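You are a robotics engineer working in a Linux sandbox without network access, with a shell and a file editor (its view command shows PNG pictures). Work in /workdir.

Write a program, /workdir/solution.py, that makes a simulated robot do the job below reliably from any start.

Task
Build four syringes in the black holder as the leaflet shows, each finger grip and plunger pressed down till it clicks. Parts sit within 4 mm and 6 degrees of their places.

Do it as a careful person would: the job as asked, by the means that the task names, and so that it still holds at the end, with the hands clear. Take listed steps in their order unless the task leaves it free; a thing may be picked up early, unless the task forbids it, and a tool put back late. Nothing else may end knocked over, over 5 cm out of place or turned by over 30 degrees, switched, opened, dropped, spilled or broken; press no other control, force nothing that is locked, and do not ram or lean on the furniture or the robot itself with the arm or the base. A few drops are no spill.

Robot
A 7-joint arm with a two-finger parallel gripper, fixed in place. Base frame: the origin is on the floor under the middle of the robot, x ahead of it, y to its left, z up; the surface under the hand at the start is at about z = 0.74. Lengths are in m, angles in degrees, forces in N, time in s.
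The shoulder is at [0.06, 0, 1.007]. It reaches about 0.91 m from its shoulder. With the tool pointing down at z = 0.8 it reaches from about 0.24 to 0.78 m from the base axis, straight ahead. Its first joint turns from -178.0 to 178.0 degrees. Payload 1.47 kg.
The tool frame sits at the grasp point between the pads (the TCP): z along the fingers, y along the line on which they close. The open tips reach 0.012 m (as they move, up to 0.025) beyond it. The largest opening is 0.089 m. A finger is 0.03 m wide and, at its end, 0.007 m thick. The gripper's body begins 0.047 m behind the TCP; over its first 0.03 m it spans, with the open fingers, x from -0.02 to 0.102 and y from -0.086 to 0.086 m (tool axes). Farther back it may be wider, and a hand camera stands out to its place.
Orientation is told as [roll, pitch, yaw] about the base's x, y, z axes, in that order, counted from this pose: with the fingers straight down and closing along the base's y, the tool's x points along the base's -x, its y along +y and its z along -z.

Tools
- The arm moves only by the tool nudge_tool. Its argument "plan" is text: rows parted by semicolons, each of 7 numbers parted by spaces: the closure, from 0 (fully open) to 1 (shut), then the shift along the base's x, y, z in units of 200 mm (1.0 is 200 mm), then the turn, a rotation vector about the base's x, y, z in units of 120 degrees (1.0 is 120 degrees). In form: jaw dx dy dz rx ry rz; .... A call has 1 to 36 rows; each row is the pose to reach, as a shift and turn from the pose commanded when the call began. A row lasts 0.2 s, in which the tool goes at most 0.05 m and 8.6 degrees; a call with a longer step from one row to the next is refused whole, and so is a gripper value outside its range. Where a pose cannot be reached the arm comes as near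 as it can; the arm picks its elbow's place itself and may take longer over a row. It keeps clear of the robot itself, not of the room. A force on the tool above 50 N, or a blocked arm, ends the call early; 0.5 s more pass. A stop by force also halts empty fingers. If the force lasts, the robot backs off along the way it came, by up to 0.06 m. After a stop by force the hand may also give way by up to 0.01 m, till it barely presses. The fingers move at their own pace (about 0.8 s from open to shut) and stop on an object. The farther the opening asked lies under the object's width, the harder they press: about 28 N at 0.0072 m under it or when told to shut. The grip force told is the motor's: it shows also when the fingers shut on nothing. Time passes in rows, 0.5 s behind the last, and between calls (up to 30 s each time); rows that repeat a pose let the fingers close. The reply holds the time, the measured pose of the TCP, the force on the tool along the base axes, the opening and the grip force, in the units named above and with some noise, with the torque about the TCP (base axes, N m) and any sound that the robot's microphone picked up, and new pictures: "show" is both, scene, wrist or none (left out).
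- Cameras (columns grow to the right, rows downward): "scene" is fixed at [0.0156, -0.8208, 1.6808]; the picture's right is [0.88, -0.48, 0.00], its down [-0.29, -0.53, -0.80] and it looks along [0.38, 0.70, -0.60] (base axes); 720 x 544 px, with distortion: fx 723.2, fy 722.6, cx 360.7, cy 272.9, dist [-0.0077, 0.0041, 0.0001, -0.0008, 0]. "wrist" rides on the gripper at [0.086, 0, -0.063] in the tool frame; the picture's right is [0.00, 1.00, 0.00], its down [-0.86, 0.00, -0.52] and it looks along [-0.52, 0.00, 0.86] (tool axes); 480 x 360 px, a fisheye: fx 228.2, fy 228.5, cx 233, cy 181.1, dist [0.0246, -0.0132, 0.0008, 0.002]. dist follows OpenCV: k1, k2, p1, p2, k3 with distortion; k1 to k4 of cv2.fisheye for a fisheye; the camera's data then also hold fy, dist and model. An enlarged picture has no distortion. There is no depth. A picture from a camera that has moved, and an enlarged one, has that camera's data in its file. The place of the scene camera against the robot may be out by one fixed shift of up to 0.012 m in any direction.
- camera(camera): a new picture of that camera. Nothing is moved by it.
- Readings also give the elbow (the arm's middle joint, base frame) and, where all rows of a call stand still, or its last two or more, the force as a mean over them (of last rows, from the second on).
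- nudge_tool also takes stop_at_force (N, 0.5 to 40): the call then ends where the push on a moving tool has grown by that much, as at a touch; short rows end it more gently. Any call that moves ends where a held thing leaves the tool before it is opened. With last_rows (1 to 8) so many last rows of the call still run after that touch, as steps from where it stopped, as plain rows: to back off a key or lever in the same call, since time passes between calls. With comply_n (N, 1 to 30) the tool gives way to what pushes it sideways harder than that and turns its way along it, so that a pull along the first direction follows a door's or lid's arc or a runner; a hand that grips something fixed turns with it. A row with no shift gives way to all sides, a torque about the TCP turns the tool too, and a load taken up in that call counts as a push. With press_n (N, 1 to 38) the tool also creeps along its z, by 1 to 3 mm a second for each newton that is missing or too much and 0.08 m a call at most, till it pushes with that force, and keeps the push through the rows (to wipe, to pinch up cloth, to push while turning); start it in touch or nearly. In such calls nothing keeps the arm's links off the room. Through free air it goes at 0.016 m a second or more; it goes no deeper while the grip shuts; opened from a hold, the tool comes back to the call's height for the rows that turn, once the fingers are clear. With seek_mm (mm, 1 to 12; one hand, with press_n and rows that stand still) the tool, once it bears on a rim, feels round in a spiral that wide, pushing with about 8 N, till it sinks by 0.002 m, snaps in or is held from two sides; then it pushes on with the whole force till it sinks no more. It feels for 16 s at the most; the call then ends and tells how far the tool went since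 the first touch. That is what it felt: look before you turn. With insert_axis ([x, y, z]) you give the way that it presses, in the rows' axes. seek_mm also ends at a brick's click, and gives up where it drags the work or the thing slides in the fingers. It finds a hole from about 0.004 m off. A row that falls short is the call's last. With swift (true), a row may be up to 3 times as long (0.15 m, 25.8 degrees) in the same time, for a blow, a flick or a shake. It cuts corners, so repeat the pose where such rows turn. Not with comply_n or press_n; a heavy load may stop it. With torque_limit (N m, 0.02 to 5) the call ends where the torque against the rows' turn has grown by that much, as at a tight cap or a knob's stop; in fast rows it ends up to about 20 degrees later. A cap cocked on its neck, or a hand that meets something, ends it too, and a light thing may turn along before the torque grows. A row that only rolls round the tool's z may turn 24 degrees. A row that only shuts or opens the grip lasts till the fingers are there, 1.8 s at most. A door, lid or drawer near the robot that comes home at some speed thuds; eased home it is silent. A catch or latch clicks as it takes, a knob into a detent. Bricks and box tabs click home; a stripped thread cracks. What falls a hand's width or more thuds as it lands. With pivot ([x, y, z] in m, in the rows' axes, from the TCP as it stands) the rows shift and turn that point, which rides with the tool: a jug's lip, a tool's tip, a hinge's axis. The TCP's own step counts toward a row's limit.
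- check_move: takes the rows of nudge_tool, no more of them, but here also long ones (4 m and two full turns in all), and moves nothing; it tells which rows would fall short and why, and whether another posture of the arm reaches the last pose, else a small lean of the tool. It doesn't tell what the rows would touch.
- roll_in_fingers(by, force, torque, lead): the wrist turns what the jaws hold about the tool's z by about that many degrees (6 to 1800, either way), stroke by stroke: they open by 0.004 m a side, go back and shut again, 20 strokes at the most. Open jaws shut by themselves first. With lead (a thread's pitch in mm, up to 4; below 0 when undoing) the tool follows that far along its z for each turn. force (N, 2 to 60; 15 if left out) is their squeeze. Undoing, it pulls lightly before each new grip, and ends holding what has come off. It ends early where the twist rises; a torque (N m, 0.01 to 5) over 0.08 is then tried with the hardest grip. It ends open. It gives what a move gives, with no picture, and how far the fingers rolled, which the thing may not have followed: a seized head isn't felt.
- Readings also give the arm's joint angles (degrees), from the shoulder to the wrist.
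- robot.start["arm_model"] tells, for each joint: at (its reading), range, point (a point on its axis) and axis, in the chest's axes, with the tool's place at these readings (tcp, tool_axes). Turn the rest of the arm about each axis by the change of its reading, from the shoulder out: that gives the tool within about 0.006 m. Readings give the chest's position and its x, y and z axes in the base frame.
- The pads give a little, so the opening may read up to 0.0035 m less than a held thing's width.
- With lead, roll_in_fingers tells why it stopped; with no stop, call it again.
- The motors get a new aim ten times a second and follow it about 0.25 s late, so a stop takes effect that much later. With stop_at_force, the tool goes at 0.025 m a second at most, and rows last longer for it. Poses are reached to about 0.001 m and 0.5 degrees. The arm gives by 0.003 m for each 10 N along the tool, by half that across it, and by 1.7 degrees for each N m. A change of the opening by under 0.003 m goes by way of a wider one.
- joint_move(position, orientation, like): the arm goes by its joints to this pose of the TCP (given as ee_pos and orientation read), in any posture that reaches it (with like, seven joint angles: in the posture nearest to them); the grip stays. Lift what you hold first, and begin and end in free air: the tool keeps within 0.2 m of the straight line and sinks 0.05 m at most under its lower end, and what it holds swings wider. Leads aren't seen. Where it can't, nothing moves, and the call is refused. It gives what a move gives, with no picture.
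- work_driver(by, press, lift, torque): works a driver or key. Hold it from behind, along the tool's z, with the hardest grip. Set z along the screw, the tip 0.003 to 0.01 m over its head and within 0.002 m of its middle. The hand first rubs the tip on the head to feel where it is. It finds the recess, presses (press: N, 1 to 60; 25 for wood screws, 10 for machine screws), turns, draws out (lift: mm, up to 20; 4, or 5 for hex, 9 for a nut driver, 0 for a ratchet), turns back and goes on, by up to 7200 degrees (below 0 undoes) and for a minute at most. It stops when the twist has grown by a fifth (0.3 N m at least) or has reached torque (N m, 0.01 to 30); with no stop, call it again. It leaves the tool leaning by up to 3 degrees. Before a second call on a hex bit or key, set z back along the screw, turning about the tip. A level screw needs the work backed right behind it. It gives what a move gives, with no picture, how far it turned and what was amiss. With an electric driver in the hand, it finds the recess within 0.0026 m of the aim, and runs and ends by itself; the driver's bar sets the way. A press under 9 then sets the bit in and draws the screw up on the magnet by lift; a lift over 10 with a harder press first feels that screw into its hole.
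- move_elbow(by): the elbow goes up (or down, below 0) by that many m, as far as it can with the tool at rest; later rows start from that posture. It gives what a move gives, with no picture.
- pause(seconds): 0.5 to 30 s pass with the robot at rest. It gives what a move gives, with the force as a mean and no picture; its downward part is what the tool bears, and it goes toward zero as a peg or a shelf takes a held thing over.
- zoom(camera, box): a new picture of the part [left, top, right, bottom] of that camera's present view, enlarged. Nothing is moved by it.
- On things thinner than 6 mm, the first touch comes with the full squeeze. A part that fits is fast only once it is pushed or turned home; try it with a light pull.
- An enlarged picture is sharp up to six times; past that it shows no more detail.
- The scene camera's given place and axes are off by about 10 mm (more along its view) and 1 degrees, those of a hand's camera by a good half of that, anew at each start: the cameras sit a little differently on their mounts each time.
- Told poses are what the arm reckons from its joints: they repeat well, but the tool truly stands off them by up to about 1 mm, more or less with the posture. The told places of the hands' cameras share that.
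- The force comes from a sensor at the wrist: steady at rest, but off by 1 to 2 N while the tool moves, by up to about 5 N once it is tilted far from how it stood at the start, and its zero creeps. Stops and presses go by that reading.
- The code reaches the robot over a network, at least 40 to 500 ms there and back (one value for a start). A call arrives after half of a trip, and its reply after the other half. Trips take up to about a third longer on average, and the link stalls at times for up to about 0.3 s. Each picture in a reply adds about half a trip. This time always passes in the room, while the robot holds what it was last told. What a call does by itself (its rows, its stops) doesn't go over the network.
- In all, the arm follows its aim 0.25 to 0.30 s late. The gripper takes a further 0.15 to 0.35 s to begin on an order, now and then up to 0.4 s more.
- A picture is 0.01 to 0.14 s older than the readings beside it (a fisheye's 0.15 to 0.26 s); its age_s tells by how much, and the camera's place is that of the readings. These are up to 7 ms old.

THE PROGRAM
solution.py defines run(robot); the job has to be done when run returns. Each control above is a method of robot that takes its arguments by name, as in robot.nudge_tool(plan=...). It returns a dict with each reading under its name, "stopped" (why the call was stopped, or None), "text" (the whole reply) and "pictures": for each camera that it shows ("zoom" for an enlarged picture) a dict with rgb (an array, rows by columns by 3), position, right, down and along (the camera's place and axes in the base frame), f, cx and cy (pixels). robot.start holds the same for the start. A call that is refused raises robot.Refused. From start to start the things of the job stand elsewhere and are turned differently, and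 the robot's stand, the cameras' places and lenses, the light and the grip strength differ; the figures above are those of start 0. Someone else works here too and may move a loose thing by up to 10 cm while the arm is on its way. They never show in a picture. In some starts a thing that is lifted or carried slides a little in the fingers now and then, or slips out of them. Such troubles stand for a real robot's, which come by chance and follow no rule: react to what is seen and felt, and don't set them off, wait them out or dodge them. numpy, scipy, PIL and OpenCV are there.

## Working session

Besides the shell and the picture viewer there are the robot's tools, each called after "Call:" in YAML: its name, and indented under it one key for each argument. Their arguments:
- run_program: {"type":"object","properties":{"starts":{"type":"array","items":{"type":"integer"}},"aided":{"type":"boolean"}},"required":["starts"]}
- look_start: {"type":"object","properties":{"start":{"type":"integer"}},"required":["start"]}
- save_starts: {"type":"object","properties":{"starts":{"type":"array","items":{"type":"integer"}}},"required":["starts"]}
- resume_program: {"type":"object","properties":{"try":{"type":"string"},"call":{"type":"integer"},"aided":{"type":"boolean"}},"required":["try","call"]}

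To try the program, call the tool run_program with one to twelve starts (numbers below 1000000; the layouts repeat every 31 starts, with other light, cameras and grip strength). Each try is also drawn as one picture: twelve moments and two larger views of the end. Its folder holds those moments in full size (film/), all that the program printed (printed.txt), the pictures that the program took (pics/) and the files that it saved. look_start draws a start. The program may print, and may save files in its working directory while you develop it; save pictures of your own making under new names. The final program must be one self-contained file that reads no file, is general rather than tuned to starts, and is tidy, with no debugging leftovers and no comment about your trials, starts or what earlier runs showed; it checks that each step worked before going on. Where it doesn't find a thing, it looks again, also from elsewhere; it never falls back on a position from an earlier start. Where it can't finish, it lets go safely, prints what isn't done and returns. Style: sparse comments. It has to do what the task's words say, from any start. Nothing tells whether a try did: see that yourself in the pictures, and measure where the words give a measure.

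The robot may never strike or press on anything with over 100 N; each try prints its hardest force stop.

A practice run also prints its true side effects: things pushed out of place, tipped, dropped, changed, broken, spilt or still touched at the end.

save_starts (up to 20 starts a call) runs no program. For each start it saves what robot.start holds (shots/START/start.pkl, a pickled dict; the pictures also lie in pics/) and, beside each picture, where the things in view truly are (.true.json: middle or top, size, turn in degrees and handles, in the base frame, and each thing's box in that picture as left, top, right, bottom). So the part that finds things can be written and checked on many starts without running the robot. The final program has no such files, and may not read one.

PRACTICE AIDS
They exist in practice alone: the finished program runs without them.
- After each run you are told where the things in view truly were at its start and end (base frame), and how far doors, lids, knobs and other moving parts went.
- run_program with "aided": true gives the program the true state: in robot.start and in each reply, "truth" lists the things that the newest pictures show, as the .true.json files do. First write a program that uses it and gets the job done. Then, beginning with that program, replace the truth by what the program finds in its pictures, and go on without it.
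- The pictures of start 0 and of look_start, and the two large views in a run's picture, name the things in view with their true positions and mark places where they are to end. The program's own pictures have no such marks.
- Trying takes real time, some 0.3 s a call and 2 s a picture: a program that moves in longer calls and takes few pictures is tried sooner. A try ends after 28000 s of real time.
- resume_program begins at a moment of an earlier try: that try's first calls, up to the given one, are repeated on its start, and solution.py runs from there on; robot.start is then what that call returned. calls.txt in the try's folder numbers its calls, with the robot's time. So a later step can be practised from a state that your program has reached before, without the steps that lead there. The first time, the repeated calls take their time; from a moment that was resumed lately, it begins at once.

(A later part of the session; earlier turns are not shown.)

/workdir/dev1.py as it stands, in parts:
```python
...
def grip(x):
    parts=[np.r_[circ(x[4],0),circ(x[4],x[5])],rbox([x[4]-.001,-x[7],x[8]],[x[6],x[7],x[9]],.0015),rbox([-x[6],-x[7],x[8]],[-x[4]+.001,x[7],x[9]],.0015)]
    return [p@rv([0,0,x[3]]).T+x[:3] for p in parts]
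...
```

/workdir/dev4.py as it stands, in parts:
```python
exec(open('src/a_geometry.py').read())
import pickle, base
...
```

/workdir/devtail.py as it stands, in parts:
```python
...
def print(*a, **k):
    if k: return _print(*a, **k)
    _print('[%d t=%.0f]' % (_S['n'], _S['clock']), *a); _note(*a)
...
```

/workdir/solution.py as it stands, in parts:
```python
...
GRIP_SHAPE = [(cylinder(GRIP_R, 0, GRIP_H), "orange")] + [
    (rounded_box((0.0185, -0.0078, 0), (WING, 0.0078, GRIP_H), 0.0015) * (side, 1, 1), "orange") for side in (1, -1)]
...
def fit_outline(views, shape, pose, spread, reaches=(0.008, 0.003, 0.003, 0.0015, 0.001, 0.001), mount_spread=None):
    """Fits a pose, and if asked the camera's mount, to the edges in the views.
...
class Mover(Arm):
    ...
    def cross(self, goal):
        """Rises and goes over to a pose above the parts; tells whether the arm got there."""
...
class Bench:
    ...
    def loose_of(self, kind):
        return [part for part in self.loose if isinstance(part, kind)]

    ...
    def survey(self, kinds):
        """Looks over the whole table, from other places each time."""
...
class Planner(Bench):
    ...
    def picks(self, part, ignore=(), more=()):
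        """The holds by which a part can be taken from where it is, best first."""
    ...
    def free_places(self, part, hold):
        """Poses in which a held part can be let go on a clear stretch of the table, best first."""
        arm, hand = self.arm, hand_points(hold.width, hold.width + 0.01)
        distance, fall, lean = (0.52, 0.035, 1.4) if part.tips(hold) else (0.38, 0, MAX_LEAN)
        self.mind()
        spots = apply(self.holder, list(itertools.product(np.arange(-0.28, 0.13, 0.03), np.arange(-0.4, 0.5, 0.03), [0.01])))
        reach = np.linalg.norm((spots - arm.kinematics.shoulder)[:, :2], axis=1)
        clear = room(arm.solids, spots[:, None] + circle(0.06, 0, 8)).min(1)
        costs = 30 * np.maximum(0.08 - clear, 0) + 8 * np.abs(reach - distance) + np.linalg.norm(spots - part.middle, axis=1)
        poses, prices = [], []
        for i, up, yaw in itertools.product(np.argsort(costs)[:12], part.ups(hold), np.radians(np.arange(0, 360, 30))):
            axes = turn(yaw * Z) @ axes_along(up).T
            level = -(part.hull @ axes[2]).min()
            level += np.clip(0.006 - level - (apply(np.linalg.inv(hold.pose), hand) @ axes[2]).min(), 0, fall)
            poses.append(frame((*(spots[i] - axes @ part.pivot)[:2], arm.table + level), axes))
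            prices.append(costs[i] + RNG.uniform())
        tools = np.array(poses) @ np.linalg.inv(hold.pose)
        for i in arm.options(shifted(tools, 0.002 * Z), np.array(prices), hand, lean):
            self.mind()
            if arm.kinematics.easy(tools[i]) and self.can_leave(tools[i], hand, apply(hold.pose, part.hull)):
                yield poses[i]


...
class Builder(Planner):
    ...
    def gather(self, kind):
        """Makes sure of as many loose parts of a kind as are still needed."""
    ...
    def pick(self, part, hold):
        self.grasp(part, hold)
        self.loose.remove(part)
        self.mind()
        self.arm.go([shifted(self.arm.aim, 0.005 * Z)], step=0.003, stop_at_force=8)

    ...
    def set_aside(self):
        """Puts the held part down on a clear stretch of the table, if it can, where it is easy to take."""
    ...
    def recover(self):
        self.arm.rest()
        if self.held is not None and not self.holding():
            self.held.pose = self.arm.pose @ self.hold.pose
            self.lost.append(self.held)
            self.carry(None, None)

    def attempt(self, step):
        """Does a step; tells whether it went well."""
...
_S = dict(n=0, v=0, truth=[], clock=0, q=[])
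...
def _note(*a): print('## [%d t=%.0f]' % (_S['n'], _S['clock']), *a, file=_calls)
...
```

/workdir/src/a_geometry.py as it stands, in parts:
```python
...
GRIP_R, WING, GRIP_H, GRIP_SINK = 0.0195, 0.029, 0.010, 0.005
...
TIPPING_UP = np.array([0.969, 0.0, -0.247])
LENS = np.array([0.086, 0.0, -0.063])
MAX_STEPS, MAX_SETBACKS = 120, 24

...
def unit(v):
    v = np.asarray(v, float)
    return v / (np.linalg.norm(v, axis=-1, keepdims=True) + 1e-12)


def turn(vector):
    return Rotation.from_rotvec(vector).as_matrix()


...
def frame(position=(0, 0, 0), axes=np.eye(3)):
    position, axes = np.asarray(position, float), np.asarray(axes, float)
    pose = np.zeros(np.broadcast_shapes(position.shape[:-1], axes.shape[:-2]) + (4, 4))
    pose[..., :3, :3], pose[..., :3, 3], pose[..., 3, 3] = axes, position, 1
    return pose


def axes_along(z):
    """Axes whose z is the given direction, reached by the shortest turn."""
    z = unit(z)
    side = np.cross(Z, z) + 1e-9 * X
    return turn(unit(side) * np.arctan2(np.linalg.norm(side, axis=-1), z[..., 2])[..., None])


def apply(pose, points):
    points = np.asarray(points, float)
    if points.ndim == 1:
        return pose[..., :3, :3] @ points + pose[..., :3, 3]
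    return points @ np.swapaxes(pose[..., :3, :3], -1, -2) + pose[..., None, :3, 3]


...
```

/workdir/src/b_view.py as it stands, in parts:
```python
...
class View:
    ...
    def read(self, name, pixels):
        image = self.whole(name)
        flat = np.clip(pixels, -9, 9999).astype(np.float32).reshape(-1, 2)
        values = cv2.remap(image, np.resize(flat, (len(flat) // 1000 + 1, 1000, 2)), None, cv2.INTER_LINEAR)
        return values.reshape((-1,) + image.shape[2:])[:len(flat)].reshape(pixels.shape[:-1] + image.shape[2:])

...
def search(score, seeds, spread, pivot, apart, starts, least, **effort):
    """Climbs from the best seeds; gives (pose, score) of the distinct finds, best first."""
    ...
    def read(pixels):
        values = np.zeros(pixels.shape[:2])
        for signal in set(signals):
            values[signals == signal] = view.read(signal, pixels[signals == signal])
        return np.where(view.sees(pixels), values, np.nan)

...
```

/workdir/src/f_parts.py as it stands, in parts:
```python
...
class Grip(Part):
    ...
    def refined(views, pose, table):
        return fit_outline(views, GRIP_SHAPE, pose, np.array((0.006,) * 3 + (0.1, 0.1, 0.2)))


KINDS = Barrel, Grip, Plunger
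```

```bash
cd /workdir; show(){ awk -v a=$2 -v b=$3 '{n=$1; if ($1=="##") {n=substr($2,2)}; if (n+0>=a && n+0<=b) print}' runs/$1/calls.log | cut -c1-${4:-210}; }; declare -f show > show.sh; show 013_start62 250 312 | grep -v "pause\|zoom" | head -70
```

```text
## [251 t=473]   fit finger grip v[72] ok q=0.99/0.99 [0.6423 0.141  0.7458] tilt 1.1 err [ 0. -1.  1.] ttilt 0
252 nudge_tool 2 {'stop_at_force': 4} 474.1 [0.646, 0.1479, 0.7685] [0.9, 0.5, -119.1] [0.4, -0.6, -0.2] 0.0592 [36.6, 43.1, -27.0, 94.5, 24.5, 47.3, -61.6] None None
253 nudge_tool 3 {} 476.0 [0.6467, 0.1483, 0.7699] [0.9, 0.5, -119.4] [-0.3, -0.7, 2.5] 0.036 [36.5, 43.1, -27.0, 94.4, 24.5, 47.5, -61.3] None None
## [253 t=476] PICKED finger grip swing -0.0 roll 0.0 at [-8.   0.  27.6] w 39/59 width 0.0360 q [ 36.  43. -27.  94.  24.  48. -61.]
254 nudge_tool 3 {'stop_at_force': 8} 477.3 [0.646, 0.1481, 0.7736] [0.9, 0.5, -119.4] [0.1, -0.2, -0.4] 0.036 [36.7, 42.6, -27.2, 94.6, 24.2, 47.8, -61.1] None None
255 nudge_tool 25 {} 483.0 [0.5431, -0.1098, 0.9526] [-0.1, -0.1, 122.2] [0.2, 0.1, -0.1] 0.036 [51.2, 14.4, -69.0, 112.2, 15.2, 63.4, 33.7] None None
## [257 t=484]   fit finger grip v[73] ok q=0.65/0.84 [ 0.5416 -0.105   0.9289] tilt 0.3 err [ 2. -1.  1.] ttilt 1
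## [257 t=484]   in hand swing 0.3 roll 0.1 at [-4.9 -1.2 28.9] w 39/59
## [257 t=484]   seated v73 q=0.70 [ 0.5392 -0.1029  0.8021] tilt 0.4 err [ 1. -1.  0.] ttilt 0
## [257 t=484]   mouth [ 0.6 -0.3  0. ]
258 nudge_tool 7 {} 486.6 [0.5409, -0.1081, 0.8931] [0.1, -0.3, 111.3] [0.3, -0.1, -0.2] 0.0 [47.7, 20.6, -65.1, 117.4, 22.7, 56.1, 39.5] None stopped in row 7: the held thing left the tool; the commanded pose 
## [258 t=487] nudge_tool stopped in row 7: the held thing left the tool; the commanded pose is now the measured one | heard None
260 nudge_tool 3 {} 489.7 [0.5411, -0.1083, 0.8934] [0.1, -0.2, 111.3] [0.4, -0.1, -0.1] 0.0491 [47.7, 20.6, -65.1, 117.4, 22.7, 56.1, 39.5] None None
261 nudge_tool 6 {} 491.6 [0.5409, -0.1091, 0.9432] [-0.1, -0.2, 111.2] [0.3, -0.6, -0.5] 0.0491 [52.0, 15.0, -69.7, 113.7, 16.2, 62.0, 44.0] None None
## [263 t=493]   fit finger grip v[74] ok q=0.72/0.78 [ 0.5457 -0.1016  0.8565] tilt 5.8 err [ 1. -1. -0.] ttilt 16
## [263 t=493] CONFIRM finger grip -0.160 sure True clicked False astray 6.5 mm 2.5 deg
264 nudge_tool 3 {} 494.9 [0.5409, -0.109, 0.943] [-0.1, -0.2, 111.2] [0.1, -0.6, -0.6] 0.0592 [52.0, 15.0, -69.7, 113.7, 16.2, 62.0, 44.0] None None
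265 nudge_tool 26 {} 500.8 [0.553, -0.1013, 0.9271] [-5.5, 0.7, -83.5] [0.2, -0.4, -0.5] 0.0592 [25.7, 16.1, -40.6, 106.8, 9.9, 66.6, -115.3] None None
266 nudge_tool 3 {} 502.1 [0.5526, -0.1017, 0.927] [-5.9, 1.4, -76.6] [0.5, 0.1, -0.1] 0.0592 [24.5, 16.2, -39.4, 106.4, 9.5, 67.1, -121.9] None None
## [268 t=503]   fit finger grip v[75] ok q=1.00/1.00 [ 0.545  -0.1024  0.8578] tilt 14.0 err [-0. -1.  1.] ttilt 16
269 nudge_tool 13 {'stop_at_force': 4} 506.8 [0.5501, -0.1025, 0.8774] [-13.2, 4.2, -76.4] [0.4, -0.4, -0.2] 0.0592 [20.1, 26.1, -36.4, 101.5, 13.1, 71.5, -125.1] None None
## [271 t=508]   fit finger grip v[76] ok q=0.99/0.99 [ 0.5451 -0.1025  0.8579] tilt 15.3 err [ 0. -1.  1.] ttilt 16
272 nudge_tool 2 {'stop_at_force': 4} 509.4 [0.5506, -0.1024, 0.8778] [-14.7, 4.5, -76.5] [0.1, -0.4, -0.1] 0.0592 [19.5, 27.4, -36.1, 99.5, 13.0, 73.7, -125.0] None None
273 nudge_tool 3 {} 511.8 [0.5505, -0.1028, 0.8777] [-14.8, 4.5, -76.6] [0.3, -0.2, 0.2] 0.0376 [19.5, 27.4, -36.1, 99.5, 13.0, 73.7, -125.0] None None
## [273 t=512] PICKED finger grip swing -0.0 roll 0.0 at [ 0.   0.  25.6] w 39/59 width 0.0376 q [  20.   27.  -36.  100.   13.   74. -125.]
274 nudge_tool 9 {'stop_at_force': 8} 514.3 [0.5397, -0.1027, 0.881] [0.2, 0.1, -73.9] [2.1, 0.1, 4.0] 0.0376 [26.2, 12.6, -40.0, 119.8, 10.6, 50.9, -125.9] None None
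275 nudge_tool 8 {'stop_at_force': 4.0} 515.5 [0.5394, -0.1025, 0.8809] [-0.1, 0.1, -74.0] [0.1, 0.3, 0.8] 0.0376 [26.1, 12.7, -39.9, 119.7, 10.5, 51.2, -125.8] None stopped in row 3: the force on the tool chan
## [275 t=516]   pushed False height 4.7 clicks 1
276 nudge_tool 3 {} 517.2 [0.5392, -0.1026, 0.8809] [-0.1, 0.1, -74.0] [0.3, 0.0, -0.3] 0.0491 [26.1, 12.6, -39.9, 119.7, 10.5, 51.1, -125.7] None None
277 nudge_tool 6 {} 519.1 [0.5386, -0.1027, 0.9305] [0.0, 0.1, -73.9] [0.0, -0.2, -0.1] 0.0491 [26.7, 7.7, -40.3, 116.0, 5.9, 58.4, -122.6] None None
## [279 t=520]   fit finger grip v[77] ok q=1.00/1.00 [ 0.5394 -0.102   0.8586] tilt 6.6 err [ 0. -1.  2.] ttilt 9
## [279 t=520] CONFIRM finger grip -0.160 sure True clicked False astray 0.7 mm 0.9 deg
## [279 t=520] CORRECTED finger grip astray 0.7 mm 0.9 deg
280 nudge_tool 3 {} 522.5 [0.5386, -0.1028, 0.9303] [-0.1, 0.1, -73.9] [0.2, -0.4, -0.3] 0.0592 [26.7, 7.7, -40.3, 116.0, 6.0, 58.4, -122.6] None None
281 nudge_tool 26 {} 528.5 [0.5457, -0.1013, 0.9294] [4.9, -2.3, 125.5] [0.3, -0.1, 0.1] 0.0592 [42.4, 19.4, -59.3, 108.7, 15.5, 66.9, 31.4] None None
282 nudge_tool 7 {} 530.6 [0.547, -0.1016, 0.9292] [6.5, 1.1, 90.9] [0.6, 0.1, -0.4] 0.0592 [46.3, 24.7, -65.5, 106.8, 20.5, 69.8, 62.7] None None
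## [284 t=532]   fit finger grip v[78] ok q=0.94/0.94 [ 0.5401 -0.1018  0.8587] tilt 8.6 err [ 1. -1.  2.] ttilt 9
285 nudge_tool 13 {'stop_at_force': 4} 535.3 [0.5434, -0.1009, 0.8791] [8.3, 2.5, 90.7] [0.7, -0.2, 0.0] 0.0588 [43.9, 29.3, -61.6, 109.9, 23.1, 64.9, 61.9] None None
## [287 t=536]   fit finger grip v[79] ok q=0.99/0.99 [ 0.5402 -0.1019  0.8585] tilt 8.8 err [ 1. -1.  1.] ttilt 9
288 nudge_tool 2 {'stop_at_force': 4} 537.9 [0.5432, -0.101, 0.8793] [8.1, 3.8, 90.6] [0.0, -0.2, -0.1] 0.0592 [45.1, 29.3, -62.3, 110.5, 22.2, 64.0, 62.8] None None
289 nudge_tool 3 {} 539.8 [0.5435, -0.1011, 0.8793] [8.1, 3.8, 90.6] [0.4, -0.3, 2.3] 0.0388 [45.0, 29.4, -62.3, 110.4, 22.2, 64.1, 62.8] None None
## [289 t=540] PICKED finger grip swing -0.0 roll 0.0 at [ 0.   0.  25.6] w 39/59 width 0.0388 q [ 45.  29. -62. 110.  22.  64.  63.]
290 nudge_tool 5 {'stop_at_force': 8} 541.4 [0.5392, -0.1029, 0.8811] [0.2, 0.2, 89.9] [0.5, -0.6, 4.5] 0.0388 [48.6, 21.5, -65.0, 119.0, 23.9, 54.2, 60.8] None None
291 nudge_tool 8 {'stop_at_force': 4.0} 542.7 [0.5393, -0.1032, 0.8811] [0.2, 0.1, 89.9] [0.6, -0.6, 0.7] 0.0388 [48.3, 21.5, -64.8, 118.8, 24.0, 54.3, 60.6] None stopped in row 3: the force on the tool changed
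## [291 t=543]   pushed False height 4.9 clicks 1
292 nudge_tool 3 {} 544.6 [0.5383, -0.1033, 0.8812] [0.2, 0.1, 89.9] [0.3, -0.2, -0.7] 0.0491 [48.6, 21.3, -65.0, 119.1, 23.8, 54.2, 60.7] None None
293 nudge_tool 6 {} 546.5 [0.5384, -0.103, 0.9308] [0.0, 0.1, 89.8] [0.5, -0.3, -0.4] 0.0491 [53.6, 15.7, -70.3, 115.6, 17.0, 60.1, 65.5] None None
## [295 t=548]   fit finger grip v[80] ok q=0.90/0.90 [ 0.539  -0.1009  0.8596] tilt 5.5 err [ 1. -1.  2.] ttilt 6
## [295 t=548] CONFIRM finger grip -0.160 sure True clicked False astray 1.4 mm 0.4 deg
## [295 t=548] CORRECTED finger grip astray 1.4 mm 0.4 deg
296 nudge_tool 3 {} 549.7 [0.5384, -0.103, 0.9306] [0.0, 0.1, 89.8] [0.2, -0.2, -0.3] 0.0592 [53.5, 15.7, -70.2, 115.6, 17.0, 60.1, 65.5] None None
297 nudge_tool 7 {} 551.8 [0.5424, -0.0943, 0.9304] [2.3, 4.9, 90.4] [0.3, -0.5, -0.3] 0.0592 [55.6, 18.8, -70.2, 113.9, 14.1, 61.4, 69.0] None None
## [299 t=553]   fit finger grip v[81] ok q=0.93/0.93 [ 0.5389 -0.1007  0.8598] tilt 6.5 err [ 1. -1.  2.] ttilt 6
300 nudge_tool 12 {'stop_at_force': 4} 556.3 [0.5396, -0.0983, 0.88] [2.7, 5.9, 90.3] [0.3, 0.0, 0.0] 0.0592 [51.1, 23.5, -65.1, 118.0, 18.4, 54.5, 66.4] None None
## [302 t=558]   fit finger grip v[82] ok q=0.99/0.99 [ 0.5392 -0.1008  0.8595] tilt 6.8 err [ 1. -1.  2.] ttilt 6
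303 nudge_tool 2 {'stop_at_force': 4} 558.9 [0.5398, -0.0982, 0.8802] [2.8, 6.3, 90.3] [0.6, -0.2, -0.3] 0.0592 [51.5, 23.7, -65.3, 118.0, 18.0, 54.5, 66.8] None None
304 nudge_tool 3 {} 560.8 [0.5398, -0.0982, 0.8803] [2.8, 6.3, 90.3] [0.4, -0.1, -0.1] 0.0388 [51.5, 23.6, -65.3, 118.0, 18.0, 54.5, 66.8] None None
## [304 t=561] PICKED finger grip swing -0.0 roll 0.0 at [ 0.   0.  25.6] w 39/59 width 0.0388 q [ 52.  24. -65. 118.  18.  54.  67.]
305 nudge_tool 4 {'stop_at_force': 8} 562.3 [0.5393, -0.1022, 0.8812] [0.0, -0.1, 89.9] [0.1, -0.2, 2.1] 0.0388 [47.2, 20.3, -63.2, 119.1, 22.7, 53.6, 61.6] None None
306 nudge_tool 9 {'stop_at_force': 4.0} 564.0 [0.5393, -0.1037, 0.8774] [-0.1, -0.1, 89.9] [0.3, -0.3, 0.8] 0.0388 [46.6, 20.7, -62.7, 119.4, 23.2, 53.1, 61.1] snap stopped in row 6: the force on the tool chang
## [306 t=564]   pushed True height 1.2 clicks 2
307 nudge_tool 3 {} 565.8 [0.5385, -0.1023, 0.8772] [-0.1, 0.0, 89.9] [0.3, -0.1, 0.0] 0.0491 [47.0, 20.5, -62.9, 119.6, 23.0, 53.0, 61.3] None None
308 nudge_tool 6 {} 567.6 [0.5389, -0.1028, 0.9273] [-0.1, 0.0, 89.9] [0.7, 0.0, 0.0] 0.0491 [51.3, 14.8, -67.6, 116.0, 16.0, 59.2, 66.1] None None
## [310 t=569]   fit finger grip v[83] ok q=1.00/1.00 [ 0.5401 -0.1031  0.8566] tilt 1.3 err [ 1. -1.  2.] ttilt 1
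## [310 t=569] CONFIRM finger grip -0.160 sure True clicked True astray 1.3 mm 0.1 deg
## [310 t=569] CORRECTED finger grip astray 1.3 mm 0.1 deg
311 nudge_tool 3 {} 571.2 [0.5388, -0.1027, 0.9271] [0.0, 0.0, 89.9] [0.2, -0.2, 0.0] 0.0592 [51.3, 14.8, -67.6, 116.0, 16.1, 59.2, 66.1] None None
312 nudge_tool 25 {} 576.9 [0.533, 0.2649, 0.9235] [1.0, -0.2, -109.2] [0.8, -0.1, -0.2] 0.0592 [56.2, 17.6, -29.7, 104.7, 9.0, 59.7, -47.5] None None
```

```bash
cd /workdir; cat > dev39.py <<'EOF'
import re,glob,sys
for d in sorted(glob.glob(sys.argv[1])):
    L=open(d+'/calls.log').read().split('\n'); cur=None
    for i,l in enumerate(L):
        m=re.search(r'PICKED (finger grip|barrel|plunger) swing (\S+) roll \S+ at \[(.*?)\] w (\S+) width (\S+)',l)
        if m:
            if cur: print(cur)
            cur='%s %4s sw%s at[%s] %s W%.1f:'%(d[5:].replace('_start','.'),l.split()[1][1:],m[2].split('.')[0],' '.join(m[3].split()[::2]),m[4],1000*float(m[5])) if m[1]=='finger grip' else None
            if m[1]=='finger grip': p0=[float(x) for x in m[3].split()]
        if not cur: continue
        m=re.search(r'in hand swing (\S+) roll (\S+) at \[(.*?)\]',l)
        if m: cur+=' (%.0f %.0f|%s)'%(float(m[1]),float(m[2]),' '.join('%.1f'%(float(x)-p) for x,p in zip(m[3].split(),p0)))
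        m=re.search(r'pushed (\S+) height (\S+)',l)
        if m: cur+=' %s%s'%('ok' if m[1]=='True' else 'STUCK',m[2])
        if 'left the tool' in l and l.startswith('##') and 'Setback' not in l: cur+=' SLIP'
        if 'ASIDE' in l: cur+=' aside'
        m=re.search(r'CONFIRM finger grip.*astray (\S+) mm (\S+)',l)
        if m and '{' not in cur: cur+=' {%s %s}'%(m[1],m[2])
    if cur: print(cur)
EOF
python3 dev39.py 'runs/01[13]_start*' | cut -c1-170
```

```text
011.1  193 sw-0 at[-8. 27.6] 39/59 W38.7: (-1 0|-1.1 1.2 0.8) ok0.3 {0.3 0.1}
011.1  214 sw-0 at[0. 25.6] 39/55 W38.7: (-0 0|-0.5 -0.6 0.8) ok0.4 {0.6 0.0}
011.1  234 sw-0 at[-8. 27.6] 39/59 W35.9: (1 0|0.0 0.3 1.0) ok0.8 {1.1 0.6}
011.1  253 sw-0 at[0. 25.6] 39/49 W38.7: (-0 0|1.0 0.1 0.1) STUCK4.3 (-1 -1|-0.8 0.8 -0.2) ok0.2 {0.7 0.6}
011.10  204 sw-0 at[-8. 27.6] 39/59 W37.1: (0 0|-2.2 0.5 0.6) ok0.1 {0.9 0.1}
011.10  225 sw-14 at[-9.2 27.4] 39/59 W37.4: (-14 0|1.8 0.3 1.6) ok-0.1 {0.5 0.6}
011.10  246 sw-0 at[8. 27.6] 39/55 W36.0: (-0 -0|-0.9 -0.5 1.4) ok-0.0 {0.9 0.2}
011.10  267 sw-0 at[0. 25.6] 39/59 W37.4: (0 0|1.3 0.6 0.1) ok0.5 {0.3 0.1}
011.11  198 sw-0 at[8. 27.6] 39/59 W37.3: (0 -0|-2.1 0.1 1.5) ok0.2 {1.5 0.1}
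011.11  219 sw-0 at[-8. 27.6] 39/59 W36.1: (-2 2|0.2 -0.2 1.6) STUCK5.0 (-1 1|-0.3 0.4 1.4) ok0.2 {1.6 0.3}
011.11  250 sw-0 at[0. 25.6] 39/59 W38.9: (-0 -1|-0.1 0.3 0.6) ok0.0 {0.6 0.4}
011.11  271 sw-0 at[0. 25.6] 39/59 W37.5: (-0 0|0.3 -0.5 2.7) ok0.7 {0.7 0.7}
011.12  222 sw-0 at[0. 25.6] 39/59 W38.8: (-0 0|0.2 1.0 0.6) ok-0.1 {0.6 0.1}
011.12  242 sw-0 at[0. 25.6] 39/59 W38.8: (-1 0|0.3 1.1 0.9) STUCK4.2 (-1 -0|-1.2 1.4 0.2) ok0.4 {1.0 0.0}
011.12  271 sw-0 at[0. 25.6] 39/59 W38.8: (-0 1|2.0 0.5 -0.2) STUCK3.3 (-4 0|1.5 0.4 -0.5) ok0.5 {1.0 0.2}
011.12  300 sw-0 at[0. 25.6] 39/59 W38.8: (-1 -0|-1.5 2.2 -0.4) STUCK4.0 (-1 -0|-1.7 2.3 -0.1) ok2.8 {1.8 0.1}
011.13  193 sw-0 at[-8. 27.6] 39/59 W36.0: (0 -1|1.3 -0.8 2.0) ok0.1 {1.5 0.3}
011.13  213 sw-0 at[0. 25.6] 39/59 W38.8: (-1 -0|-0.1 0.6 0.1) ok0.5 {0.5 0.1}
011.13  234 sw-0 at[-8. 27.6] 39/59 W36.0: (0 1|0.7 -0.6 1.9) ok0.2 {1.7 0.2}
011.13  254 sw-0 at[-8. 27.6] 39/59 W37.1: (0 -2|-1.7 0.5 1.8) ok-0.1 {0.9 0.3}
011.15  193 sw-0 at[-8. 27.6] 39/59 W38.8: (0 -0|1.3 -0.7 0.2) ok1.1 {0.4 0.2}
011.15  212 sw-0 at[8. 27.6] 39/49 W36.4: (1 1|2.9 -1.0 1.5) ok0.3 {0.4 1.5}
011.15  232 sw-0 at[-8. 27.6] 39/59 W36.0: (-1 1|2.4 0.9 1.8) ok-0.0 {0.8 0.0}
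011.15  253 sw-0 at[0. 25.6] 39/59 W37.7: (1 -2|-1.6 -1.0 -1.4) ok-0.8 {0.8 0.8}
011.3  199 sw-0 at[-8. 27.6] 39/59 W36.4: (-0 1|0.1 0.5 1.7) ok0.5 {0.6 0.0}
011.3  220 sw-0 at[0. 25.6] 39/59 W38.8: (-0 -0|-1.5 -1.0 -0.3) ok0.0 {0.8 0.4}
011.3  241 sw-0 at[0. 25.6] 39/59 W38.8: (-1 0|-1.3 -1.2 0.0) ok0.5 {0.3 0.0}
011.3  262 sw-0 at[-8. 27.6] 39/59 W36.0: (1 0|2.4 0.9 1.3) ok0.4 {1.5 0.2}
011.5  192 sw-0 at[8. 27.6] 39/59 W36.0: (-1 0|0.0 -0.7 1.4) STUCK3.4 (-1 0|0.0 -0.5 1.6) ok-0.1 {0.3 0.3}
011.5  259 sw-0 at[0. 25.6] 39/59 W37.3: (-0 -0|-0.8 0.3 2.6) ok1.1 {1.3 0.1}
011.5  280 sw-0 at[-8. 27.6] 39/59 W36.0: (-0 1|-0.8 -0.4 1.0) ok0.5 {1.2 0.5}
011.5  300 sw-0 at[0. 25.6] 39/59 W37.6: (0 -2|-0.1 -0.1 -0.2) ok1.5 {1.2 1.1}
013.62  233 sw-0 at[0. 25.6] 39/59 W37.6: (-0 -0|-1.6 0.5 0.4) ok0.4 {1.9 0.4}
013.62  253 sw-0 at[-8. 27.6] 39/59 W36.0: (0 0|3.1 -1.2 1.3) SLIP {6.5 2.5}
013.62  273 sw-0 at[0. 25.6] 39/59 W37.6: STUCK4.7 {0.7 0.9}
013.62  289 sw-0 at[0. 25.6] 39/59 W38.8: STUCK4.9 {1.4 0.4}
013.62  304 sw-0 at[0. 25.6] 39/59 W38.8: ok1.2 {1.3 0.1}
013.62  321 sw-0 at[0. 25.6] 39/59 W38.8: (-0 0|-0.1 0.4 0.0) STUCK4.0 (-3 -0|-0.4 0.5 -0.4) ok0.7 {1.5 1.0}
013.62  350 sw-146 at[8.2 18.8] 39/59 W38.8: (-146 -0|0.3 -0.6 1.5) aside
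013.62  405 sw-146 at[8.2 18.8] 39/59 W38.8: (-146 -0|-0.1 -0.6 1.8) aside
013.62  455 sw-146 at[8.2 18.8] 39/59 W38.8: (-146 0|1.7 -0.6 0.3) aside
013.62  506 sw-0 at[0. 25.6] 39/59 W38.8: (-2 -0|0.0 0.5 0.6) ok-0.2 {0.3 0.5}
013.66  210 sw-0 at[0. 25.6] 39/59 W38.7: (-0 -0|-0.4 -0.0 0.3) STUCK4.3 (-0 -0|-0.2 0.0 0.3) ok-0.5 {0.2 0.8}
013.66  238 sw-0 at[0. 25.6] 39/59 W37.5: (-0 -0|0.2 0.5 0.1) ok0.6 {0.5 0.0}
013.66  259 sw-0 at[0. 25.6] 39/59 W38.7: (-0 -0|-0.6 0.1 1.0) ok-0.0 {0.6 0.2}
013.66  279 sw-146 at[8.2 18.8] 39/59 W38.4: (-146 -1|-0.8 1.0 1.5) aside
013.66  330 sw180 at[-8. 17.6] 39/59 W38.7: (180 -0|0.4 -0.9 0.2) aside
013.66  354 sw-146 at[8.2 18.8] 39/59 W38.7: (-146 1|0.6 1.0 0.2) aside
013.66  406 sw180 at[-8. 17.6] 39/59 W38.7: (-180 0|0.8 0.9 0.3) aside
013.66  430 sw-146 at[8.2 18.8] 39/59 W38.7: (-146 0|0.0 1.5 -0.7) aside
013.66  481 sw-0 at[0. 25.6] 39/59 W38.7: (-1 -0|-1.5 -0.5 0.4) ok0.1 {0.5 0.6}
013.66  667 sw-0 at[0. 25.6] 39/59 W38.7:
013.68  231 sw-0 at[0. 25.6] 39/59 W37.6: (-1 -1|-2.2 -0.5 1.5) ok-0.0 {0.4 0.3}
013.68  251 sw-0 at[-8. 27.6] 39/59 W36.0: (-0 -0|1.3 0.0 1.3) STUCK3.4 (1 -1|1.9 -0.0 1.1) ok-0.0 {1.0 0.1}
013.68  320 sw-0 at[0. 25.6] 39/59 W38.8: (-2 0|-0.5 -0.5 -0.4) ok0.0 {0.7 1.0}
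013.68  341 sw-146 at[8.2 18.8] 39/59 W37.6: (-146 -1|-0.1 0.8 1.1) aside
013.68  391 sw-146 at[8.2 18.8] 39/59 W38.8: (-147 -1|0.7 0.8 0.9) aside
013.68  442 sw-146 at[8.2 18.8] 39/59 W37.6: (-146 -1|0.7 0.8 -0.3) aside
013.68  494 sw-0 at[0. 25.6] 39/59 W38.8: (-1 0|-1.6 -0.2 0.7) ok0.1 {0.4 0.2}
013.68  685 sw-0 at[0. 25.6] 39/59 W38.8:
013.69  215 sw-0 at[0. 25.6] 39/59 W38.9: (-2 0|-0.4 1.2 0.6) ok0.0 {0.9 0.1}
013.69  236 sw-0 at[-8. 27.6] 39/59 W37.2: (-0 1|-0.2 -0.8 0.4) ok0.7 {1.2 1.4}
013.69  256 sw-0 at[-8. 27.6] 39/59 W35.9: (0 -0|1.7 -0.6 1.4) ok0.3 {1.5 0.3}
013.69  277 sw-146 at[8.2 18.8] 39/59 W38.0: (-147 3|0.2 0.2 6.3) aside
013.69  328 sw-146 at[8.2 18.8] 39/59 W37.6: (-146 1|1.0 0.3 1.2) aside
013.69  414 sw-0 at[-8. 27.6] 39/59 W37.2: (0 0|0.2 1.2 0.6) ok0.0 {1.1 0.2}
013.71  229 sw-0 at[0. 25.6] 39/59 W38.7: (-0 0|-1.7 -0.9 -0.2) ok-0.2 {0.3 0.6}
013.71  250 sw-0 at[0. 25.6] 39/59 W38.7: (-1 -0|1.0 0.8 0.6) ok-0.5 {0.5 0.1}
013.71  270 sw-0 at[0. 25.6] 39/59 W38.7: (-0 -0|-1.2 -1.0 0.4) ok-0.5 {0.5 0.4}
013.71  329 sw-0 at[0. 25.6] 39/59 W37.5: (-1 -0|0.2 0.8 1.5) STUCK3.6 (-0 -0|-0.7 -0.4 0.6) ok0.9 {1.0 0.0}
013.71  498 sw-0 at[0. 25.6] 39/59 W38.7:
013.76  105 sw-0 at[-8. 27.6] 39/59 W36.5: SLIP
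013.76  299 sw-0 at[0. 25.6] 39/59 W38.7: (-0 0|-1.1 0.2 0.6) ok1.6 {0.5 0.2}
013.76  319 sw14 at[9.2 28.8] 39/52 W36.5: (14 0|2.1 -1.6 1.7) STUCK4.0 (14 1|2.1 -2.0 1.5) STUCK4.5 (13 1|2.1 -1.9 1.7) STUCK4.0 (12 1|1.8 -1.9 1.6) STUCK4.5 (12 1|1.5 -
013.76  384 sw-0 at[0. 25.6] 39/59 W38.7: (-0 0|-3.2 -1.0 1.0) STUCK3.8 (-1 0|-0.9 -0.3 1.2) ok-0.8 {1.5 0.6}
013.76  414 sw-146 at[8.2 18.8] 39/49 W38.7: (-146 0|0.7 -0.2 -0.2) aside
013.76  463 sw180 at[-8. 17.6] 39/59 W38.7: (180 0|-1.6 0.3 0.7) SLIP
013.76  505 sw180 at[-8. 17.6] 39/59 W38.7: SLIP
013.76  546 sw-146 at[8.2 18.8] 39/59 W38.7: (-146 1|0.8 0.7 1.2) aside
013.76  598 sw-146 at[8.2 18.8] 39/59 W37.5: SLIP
013.76  637 sw-146 at[8.2 18.8] 39/59 W38.7: (-143 -0|1.2 0.1 0.1) aside
013.76  688 sw180 at[-8. 17.6] 39/59 W38.7: (180 0|1.9 -1.2 0.0) aside
013.76  714 sw-146 at[8.2 18.8] 39/59 W37.5: (-149 -0|1.3 0.5 -1.8) aside
013.76  766 sw-0 at[0. 25.6] 39/59 W38.7: SLIP
013.76  801 sw-0 at[0. 25.6] 39/59 W38.7: (-0 0|-2.3 -0.6 1.5) STUCK3.5 (-1 1|-0.3 -0.8 2.0) ok3.5 {0.4 1.6}
013.76  830 sw-146 at[8.2 18.8] 39/59 W38.7: (-147 -1|-2.7 -0.6 3.2) aside
013.76  880 sw-146 at[8.2 18.8] 39/59 W38.7: (-146 0|-0.5 -0.8 0.6) aside
013.76  929 sw-0 at[0. 25.6] 39/59 W38.7: (0 0|-2.4 -0.5 1.4) STUCK3.7 (0 0|-2.5 -0.3 1.6) STUCK4.0 (-0 0|-2.3 -0.7 1.9) ok-0.9 {0.5 0.1}
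```

```bash
cd /workdir; . ./show.sh; show 013_start76 322 358 330 | grep -v "pause\|zoom" | cut -c1-330 | grep -v "fit finger\|seated" | head -30
```

```text
## [323 t=571]   in hand swing 14.1 roll 0.4 at [11.3 -1.6 30.5] w 39/52
## [323 t=571]   mouth [0.2 2.  0. ]
324 nudge_tool 7 {} 573.6 [0.665, -0.168, 0.892] [0.6, -14.2, -110.2] [-1.0, 0.1, -0.3] 0.0365 [-20.5, 37.0, 13.8, 78.8, -24.0, 69.0, -69.7] None None
325 nudge_tool 12 {'stop_at_force': 4.0} 575.7 [0.6656, -0.1683, 0.8869] [0.6, -14.2, -110.2] [-0.7, -0.2, -0.2] 0.0365 [-20.5, 37.3, 13.7, 79.0, -24.1, 68.4, -69.5] None stopped in row 7: the force on the tool changed by as much as was asked; the commanded pose now lies on the row's line, as far along as the tool got
## [325 t=576]   pushed False height 4.0 clicks 1
326 nudge_tool 4 {'stop_at_force': 10} 577.1 [0.6651, -0.1676, 0.8957] [0.6, -14.2, -110.2] [-0.6, -0.1, -0.4] 0.0365 [-20.4, 36.7, 13.8, 78.6, -23.8, 69.5, -69.8] None None
## [327 t=578] Setback: a finger grip did not go in.
329 nudge_tool 6 {} 581.2 [0.6658, -0.1697, 0.958] [-0.1, -14.0, -109.9] [-0.7, -0.1, -0.6] 0.0365 [-19.8, 35.5, 14.0, 70.2, -22.2, 79.1, -73.2] None None
## [331 t=582]   in hand swing 13.6 roll 1.0 at [11.3 -2.  30.3] w 39/52
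## [331 t=582]   mouth [0.5 0.9 0. ]
332 nudge_tool 7 {} 584.5 [0.6656, -0.1694, 0.8918] [0.8, -13.5, -109.7] [-0.8, -0.4, -0.2] 0.0365 [-20.7, 36.7, 13.5, 79.3, -23.2, 68.2, -70.7] None None
333 nudge_tool 12 {'stop_at_force': 5.5} 586.7 [0.6662, -0.1695, 0.8871] [0.9, -13.7, -109.8] [-0.9, -0.2, 0.6] 0.0365 [-20.5, 37.0, 13.3, 79.5, -23.4, 67.6, -70.3] None stopped in row 8: the force on the tool changed by as much as was asked; the commanded pose now lies on the row's line, as far along as the tool got
## [333 t=587]   pushed False height 4.5 clicks 1
334 nudge_tool 4 {'stop_at_force': 10} 588.1 [0.6659, -0.1689, 0.8952] [0.9, -13.6, -109.8] [-0.7, 0.0, -0.5] 0.0365 [-20.5, 36.4, 13.4, 79.1, -23.2, 68.5, -70.6] None None
## [335 t=589] Setback: a finger grip did not go in.
337 nudge_tool 6 {} 592.2 [0.6651, -0.1694, 0.958] [0.9, -13.6, -109.8] [-0.7, -0.4, -0.4] 0.0365 [-20.0, 34.0, 13.7, 72.7, -21.8, 76.8, -73.3] None None
## [339 t=593]   in hand swing 13.2 roll 1.3 at [11.3 -1.9 30.5] w 39/52
## [339 t=593]   mouth [-0.   0.9  0. ]
340 nudge_tool 7 {} 595.5 [0.6643, -0.1696, 0.8913] [1.4, -13.4, -109.9] [-0.8, -0.2, -0.2] 0.0365 [-20.6, 35.8, 12.9, 80.8, -22.9, 66.8, -70.6] None None
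341 nudge_tool 12 {'stop_at_force': 7.0} 597.9 [0.6653, -0.1691, 0.8868] [1.5, -13.4, -110.0] [-0.6, -0.3, 0.1] 0.0365 [-20.4, 36.2, 12.8, 80.9, -23.0, 66.3, -70.3] None stopped in row 9: the force on the tool changed by as much as was asked; the commanded pose now lies on the row's line, as far along as the tool got
## [341 t=598]   pushed False height 4.0 clicks 1
342 nudge_tool 4 {'stop_at_force': 10} 599.3 [0.6644, -0.1686, 0.8961] [1.5, -13.4, -110.0] [-0.8, 0.0, -0.3] 0.0365 [-20.4, 35.5, 12.9, 80.5, -22.7, 67.3, -70.6] None None
## [343 t=600] Setback: a finger grip did not go in.
345 nudge_tool 6 {} 603.3 [0.6645, -0.17, 0.9579] [1.1, -12.8, -109.9] [-0.7, -0.2, -0.3] 0.0365 [-20.2, 33.6, 13.4, 73.4, -20.8, 76.1, -73.7] None None
## [347 t=604]   in hand swing 12.5 roll 1.3 at [11.  -1.9 30.4] w 39/52
## [347 t=604]   mouth [-0.   0.5  0. ]
348 nudge_tool 7 {} 606.7 [0.6646, -0.1697, 0.8911] [1.3, -12.6, -110.0] [-0.5, -0.3, -0.2] 0.0365 [-20.6, 35.8, 12.6, 80.7, -21.9, 66.6, -71.2] None None
349 nudge_tool 12 {'stop_at_force': 8.5} 609.0 [0.666, -0.1701, 0.8871] [1.3, -12.4, -110.0] [-0.5, -0.1, 0.3] 0.0365 [-20.6, 36.4, 12.6, 80.5, -21.8, 66.3, -71.2] None stopped in row 9: the force on the tool changed by as much as was asked; the commanded pose now lies on the row's line, as far along as the tool got
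## [349 t=609]   pushed False height 4.5 clicks 1
350 nudge_tool 4 {'stop_at_force': 10} 610.5 [0.6654, -0.1701, 0.8947] [1.3, -12.4, -110.0] [-0.6, -0.4, -0.4] 0.0365 [-20.6, 35.8, 12.6, 80.1, -21.6, 67.2, -71.5] None None
```

```bash
cd /workdir; for s in 66 68 71 69; do echo == $s; grep "CONFIRM\|CORRECTED\|PICKED plunger" runs/013_start$s/calls.log | grep -v barrel | cut -c4-110 | sed 's/sure True //; s/ roll.*//; s/CONFIRM/C/; s/clicked True//' | tr '\n' ';' | fold -w 2000; echo; done
```

```text
== 66
[228 t=452] C finger grip -0.160  astray 0.2 mm 0.8 deg;[249 t=492] C finger grip -0.095  astray 0.5 mm 0.0 deg;[269 t=528] C finger grip 0.160  astray 0.6 mm 0.2 deg;[491 t=935] C finger grip 0.095  astray 0.5 mm 0.6 deg;[514 t=972] PICKED plunger swing 15.0;[557 t=1029] PICKED plunger swing -0.0;[568 t=1050] C plunger -0.160  astray 1.1 mm 0.4 deg;[578 t=1068] PICKED plunger swing -0.0;[589 t=1090] C plunger -0.095  astray 1.0 mm 0.5 deg;[599 t=1107] PICKED plunger swing -15.0;[610 t=1128] C plunger 0.095  astray 0.8 mm 0.5 deg;[620 t=1148] PICKED plunger swing -90.0;[644 t=1194] PICKED plunger swing 60.0;[655 t=1219] C plunger 0.160  astray 2.7 mm 1.3 deg;[672 t=1246] C plunger 0.160  astray 0.5 mm 0.3 deg;[672 t=1246] CORRECTED finger grip astray 0.5 mm 0.3 deg;[676 t=1254] C plunger -0.160  astray 0.9 mm 0.4 deg;[679 t=1258] C plunger -0.095  astray 0.7 mm 0.4 deg;[682 t=1264] C plunger 0.095  astray 0.7 mm 1.1 deg;[685 t=1268] C plunger 0.160  astray 0.7 mm 0.4 deg;
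== 68
[241 t=461] C finger grip -0.160  astray 0.4 mm 0.3 deg;[269 t=504] C finger grip -0.095  astray 1.0 mm 0.1 deg;[330 t=581] C finger grip 0.160  astray 0.7 mm 1.0 deg;[504 t=836] C finger grip 0.095  astray 0.4 mm 0.2 deg;[528 t=876] PICKED plunger swing -0.0;[568 t=923] PICKED plunger swing -15.0;[582 t=950] C plunger 0.095  astray 0.5 mm 0.0 deg;[592 t=967] PICKED plunger swing -0.0;[603 t=988] C plunger 0.160  astray 0.5 mm 2.4 deg;[613 t=1006] PICKED plunger swing -15.0;[624 t=1026] C plunger -0.095  astray 0.3 mm 0.4 deg;[634 t=1047] PICKED plunger swing 60.0;[659 t=1096] PICKED plunger swing 30.0;[673 t=1125] C plunger -0.160  astray 0.3 mm 3.5 deg;[690 t=1157] C plunger -0.160  astray 0.5 mm 0.6 deg;[690 t=1157] CORRECTED finger grip astray 0.5 mm 0.6 deg;[694 t=1163] C plunger -0.160  astray 0.4 mm 0.4 deg;[697 t=1167] C plunger -0.095  astray 0.2 mm 0.7 deg;[700 t=1172] C plunger 0.095  astray 0.6 mm 0.2 deg;[703 t=1175] C plunger 0.160  astray 1.2 mm 3.1 deg;
== 71
[239 t=448] C finger grip -0.095  astray 0.3 mm 0.6 deg;[260 t=487] C finger grip -0.160  astray 0.5 mm 0.1 deg;[280 t=524] C finger grip 0.160  astray 0.5 mm 0.4 deg;[348 t=623] C finger grip 0.095  astray 1.0 mm 0.0 deg;[372 t=666] PICKED plunger swing -0.0;[383 t=690] C plunger 0.160  astray 0.1 mm 0.2 deg;[393 t=708] PICKED plunger swing -0.0;[435 t=757] PICKED plunger swing -15.0;[446 t=778] C plunger -0.160  astray 0.4 mm 1.3 deg;[456 t=797] PICKED plunger swing -0.0;[467 t=820] C plunger -0.095  astray 0.5 mm 2.1 deg;[477 t=840] PICKED plunger swing 45.0;[489 t=868] C plunger 0.095  astray 0.9 mm 4.7 deg;[503 t=892] C plunger 0.095  astray 1.0 mm 1.3 deg;[503 t=892] CORRECTED finger grip astray 1.0 mm 1.3 deg;[507 t=899] C plunger -0.160  astray 0.8 mm 1.5 deg;[510 t=904] C plunger -0.095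  astray 0.6 mm 1.7 deg;[513 t=909] C plunger 0.095  astray 1.8 mm 0.2 deg;[516 t=913] C plunger 0.160  astray 0.3 mm 0.4 deg;
== 69
[225 t=490] C finger grip 0.160  astray 0.9 mm 0.1 deg;[246 t=533] C finger grip 0.095  astray 1.2 mm 1.4 deg;[266 t=570] C finger grip -0.160  astray 1.5 mm 0.3 deg;[424 t=838] C finger grip -0.095  astray 1.1 mm 0.2 deg;[447 t=880] PICKED plunger swing -0.0;[458 t=907] C plunger 0.095  astray 0.3 mm 2.3 deg;[468 t=927] PICKED plunger swing -0.0;[508 t=985] PICKED plunger swing -0.0;[519 t=1011] C plunger 0.160  astray 0.5 mm 0.1 deg;[529 t=1031] PICKED plunger swing -0.0;[540 t=1054] C plunger -0.095  astray 0.7 mm 0.2 deg;[550 t=1078] PICKED plunger swing 60.0;[562 t=1106] C plunger -0.160  astray 1.0 mm 0.5 deg;[566 t=1116] C plunger -0.160  astray 2.2 mm 0.0 deg;[569 t=1121] C plunger -0.095  astray 0.8 mm 0.1 deg;[572 t=1127] C plunger 0.095  astray 0.0 mm 2.5 deg;[575 t=1132] C plunger 0.160  astray 0.4 mm 0.1 deg;
```

```bash
cd /workdir; cat > dev40.py <<'EOF'
import re,glob,sys,numpy as np
for d in sorted(glob.glob(sys.argv[1])):
    L=open(d+'/calls.log').read().split('\n'); out=[]; n=0; last=None
    for l in L:
        m=re.search(r'\[(\d+) .*PICKED (finger grip|barrel|plunger) swing (\S+) roll (\S+) at \[(.*?)\] w',l)
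        if m: n+=1; name=m[2].split()[-1]; sw=float(m[3]); p0=np.array(m[5].split(),float); s0=np.array([sw,float(m[4])])
        m=re.search(r'\[(\d+) .*in hand swing (\S+) roll (\S+) at \[(.*?)\]',l)
        if m:
            p=np.array(m[4].split(),float); s=np.array([float(m[2]),float(m[3])]); ds=(s-s0+180)%360-180
            if (abs(p-p0)[2]>3.5 and abs(sw)<20) or np.abs(ds).max()>6 or np.linalg.norm(p-p0)>7: out.append('%s %s sw%.0f d%s a%s'%(m[1],name,sw,(p-p0).round().astype(int),ds.round().astype(int)))
            p0,s0=p,s
        m=re.search(r'## \[(\d+) .*nudge_tool.*left the tool',l)
        if m: out.append('%s %s sw%.0f OUT'%(m[1],name,sw))
    print(d[5:],n,'; '.join(out))
EOF
python3 dev40.py 'runs/01[0-3]_start*' | cut -c1-420; head -12 runs/013_start76/printed.txt | cut -c1-150
```

```text
010_start0 0 
010_start10 0 
010_start13 0 
010_start14 0 
010_start2 0 
010_start4 0 
010_start5 0 
010_start6 0 
010_start7 0 
010_start9 0 
011_start1 12 
011_start10 12 
011_start11 12 
011_start12 13 
011_start13 12 
011_start15 12 
011_start2 0 
011_start3 12 
011_start5 12 
012_start2 18 791 plunger sw-0 d[-7  0  5] a[-1  0]
012_start35 17 498 grip sw-0 OUT
012_start37 21 1016 grip sw-0 d[-3 -1  4] a[0 1]
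012_start38 17 699 plunger sw30 d[-5  0  5] a[-1  0]
012_start39 19 704 plunger sw-0 d[-9  1  3] a[-1  0]
012_start40 19 1046 plunger sw-0 d[-7  2  2] a[-1 -1]
012_start45 21 
013_start62 20 150 barrel sw-0 d[  1 -12  12] a[3 7]; 258 grip sw-0 OUT; 585 plunger sw-15 d[-2  1  8] a[1 0]; 605 plunger sw-0 d[-2  0  6] a[-1  0]
013_start66 20 
013_start68 19 
013_start69 15 159 barrel sw45 d[-6  3  7] a[-4 -1]
013_start71 15 
013_start76 26 107 grip sw-0 OUT; 469 grip sw180 OUT; 511 grip sw180 OUT; 602 grip sw-146 OUT; 768 grip sw-0 OUT
[92 t=176] INJECT taken as flipped
[107 t=204] nudge_tool stopped in row 16: the held thing left the tool; the commanded pose is now the measured one | heard thud
[107 t=204] Setback: stopped in row 16: the held thing left the tool; the commanded pose is now the measured one.
[221 t=393] looked around for finger grip
[224 t=398] seen flipped [ 0.4649 -0.0668  0.7445] tilt 179.7 err [-0.  0. -1.] ttilt 180
[243 t=445] surveyed again
[259 t=476] Setback: a finger grip is not where it was.
[286 t=507] looked around for finger grip
[327 t=578] Setback: a finger grip did not go in.
[335 t=589] Setback: a finger grip did not go in.
[343 t=600] Setback: a finger grip did not go in.
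[351 t=612] Setback: a finger grip did not go in.
```

```bash
cd /workdir; python3 - <<'EOF'
def sub(path, old, new, count=1):
    s=open(path).read()
    assert s.count(old)==count, (path, old, s.count(old))
    open(path,'w').write(s.replace(old,new))
f='src/f_parts.py'
sub(f,'''        return fit_outline(views, GRIP_SHAPE, pose, np.array((0.006,) * 3 + (0.1, 0.1, 0.2)))
''','''        pose, share = fit_outline(views, GRIP_SHAPE, pose, np.array((0.006,) * 3 + (0.1, 0.1, 0.2)))
        middle = apply(pose, Grip.pivot)
        if table is not None and abs(pose[2, 2]) > 0.996 and middle[2] < table + GRIP_H / 2 + 0.003:
            level = axes_along(pose[:3, 2] * np.sign(pose[2, 2])).T @ pose[:3, :3]
            pose = frame((*middle[:2], table + GRIP_H / 2), level) @ frame(-Grip.pivot)
        return pose, share
''')
sub('src/a_geometry.py','MAX_STEPS, MAX_SETBACKS = 120, 24','MAX_STEPS, MAX_SETBACKS = 200, 40')
EOF
cat > devflip.py <<'EOF'


_picks = Planner.picks
def _run(robot):
    global TIPPING_UP
    b = Builder(robot); b.attempt(b.calibrate); b.survey(KINDS); rng = np.random.default_rng(int(b.holder[0, 3] * 1e6))
    b.loose = [p for p in b.loose]; res = []
    b.gather(Grip)
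    for n in range(16):
        try:
            b.gather(Grip)
            gs = sorted(b.loose_of(Grip), key=lambda g: g.pose[2, 2])
            for g in gs:
                was = g.pose[2, 2]; keep = g.pose
                if was > 0: g.pose = g.pose @ frame(GRIP_H * Z, turn(np.pi * X))
                h = next(b.picks(g), None)
                if h is not None and abs(h.pose[0, 2]) > 0.4: break
                g.pose = keep
            else: break
            lean = rng.choice([69, 76, 84]); TIPPING_UP = np.array([np.sin(np.radians(lean)), 0, -np.cos(np.radians(lean))])
            b.pick(g, h); _S['rel'] = None
            others = b.loose_of(Grip)
            b.set_aside(); rel = b.loose[-1].pose; tool = b.loose[-1].failed[0]
            b.gather(Grip)
            new = [p for p in b.loose_of(Grip) if p not in others][0]
            d = unit(tool[:3, 2] * (1, 1, 0)); off = new.middle - apply(rel, Grip.pivot)
            res.append('%s L%d tilt%.0f spin%.0f h%.0f %s (%.0f %.0f)' % ('hard' if was < 0 else 'easy', lean, np.degrees(np.arcsin(rel[2, 2])), np.degrees(np.arccos(abs(rel[2, 0]) / np.hypot(rel[2, 0], rel[2, 1]))),
                1000 * (apply(rel, Grip.hull)[:, 2].min() - b.arm.table), 'OK' if new.pose[2, 2] * was < 0 else 'FAIL', 1000 * off @ d, 1000 * off @ np.cross(Z, d)))
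            _note('FLIP', res[-1])
        except (Trouble, robot.Refused) as e:
            _note('trouble', e); b.recover()
            if b.held is not None: b.attempt(b.put_down_here)
_print0 = _print
def _print(*a, **k):
    if k or 'CRASH' in str(a): _print0(*a, **k)
Planner.handy = lambda s, p: True
EOF
sh mk.sh; sed -i 's/(0.52, 0.035, 1.4)/(0.52, 0.06, 1.52)/' solution.py; cat devflip.py >> solution.py; python3 -c "import ast;ast.parse(open('solution.py').read())"
```

```text
(no output)
```

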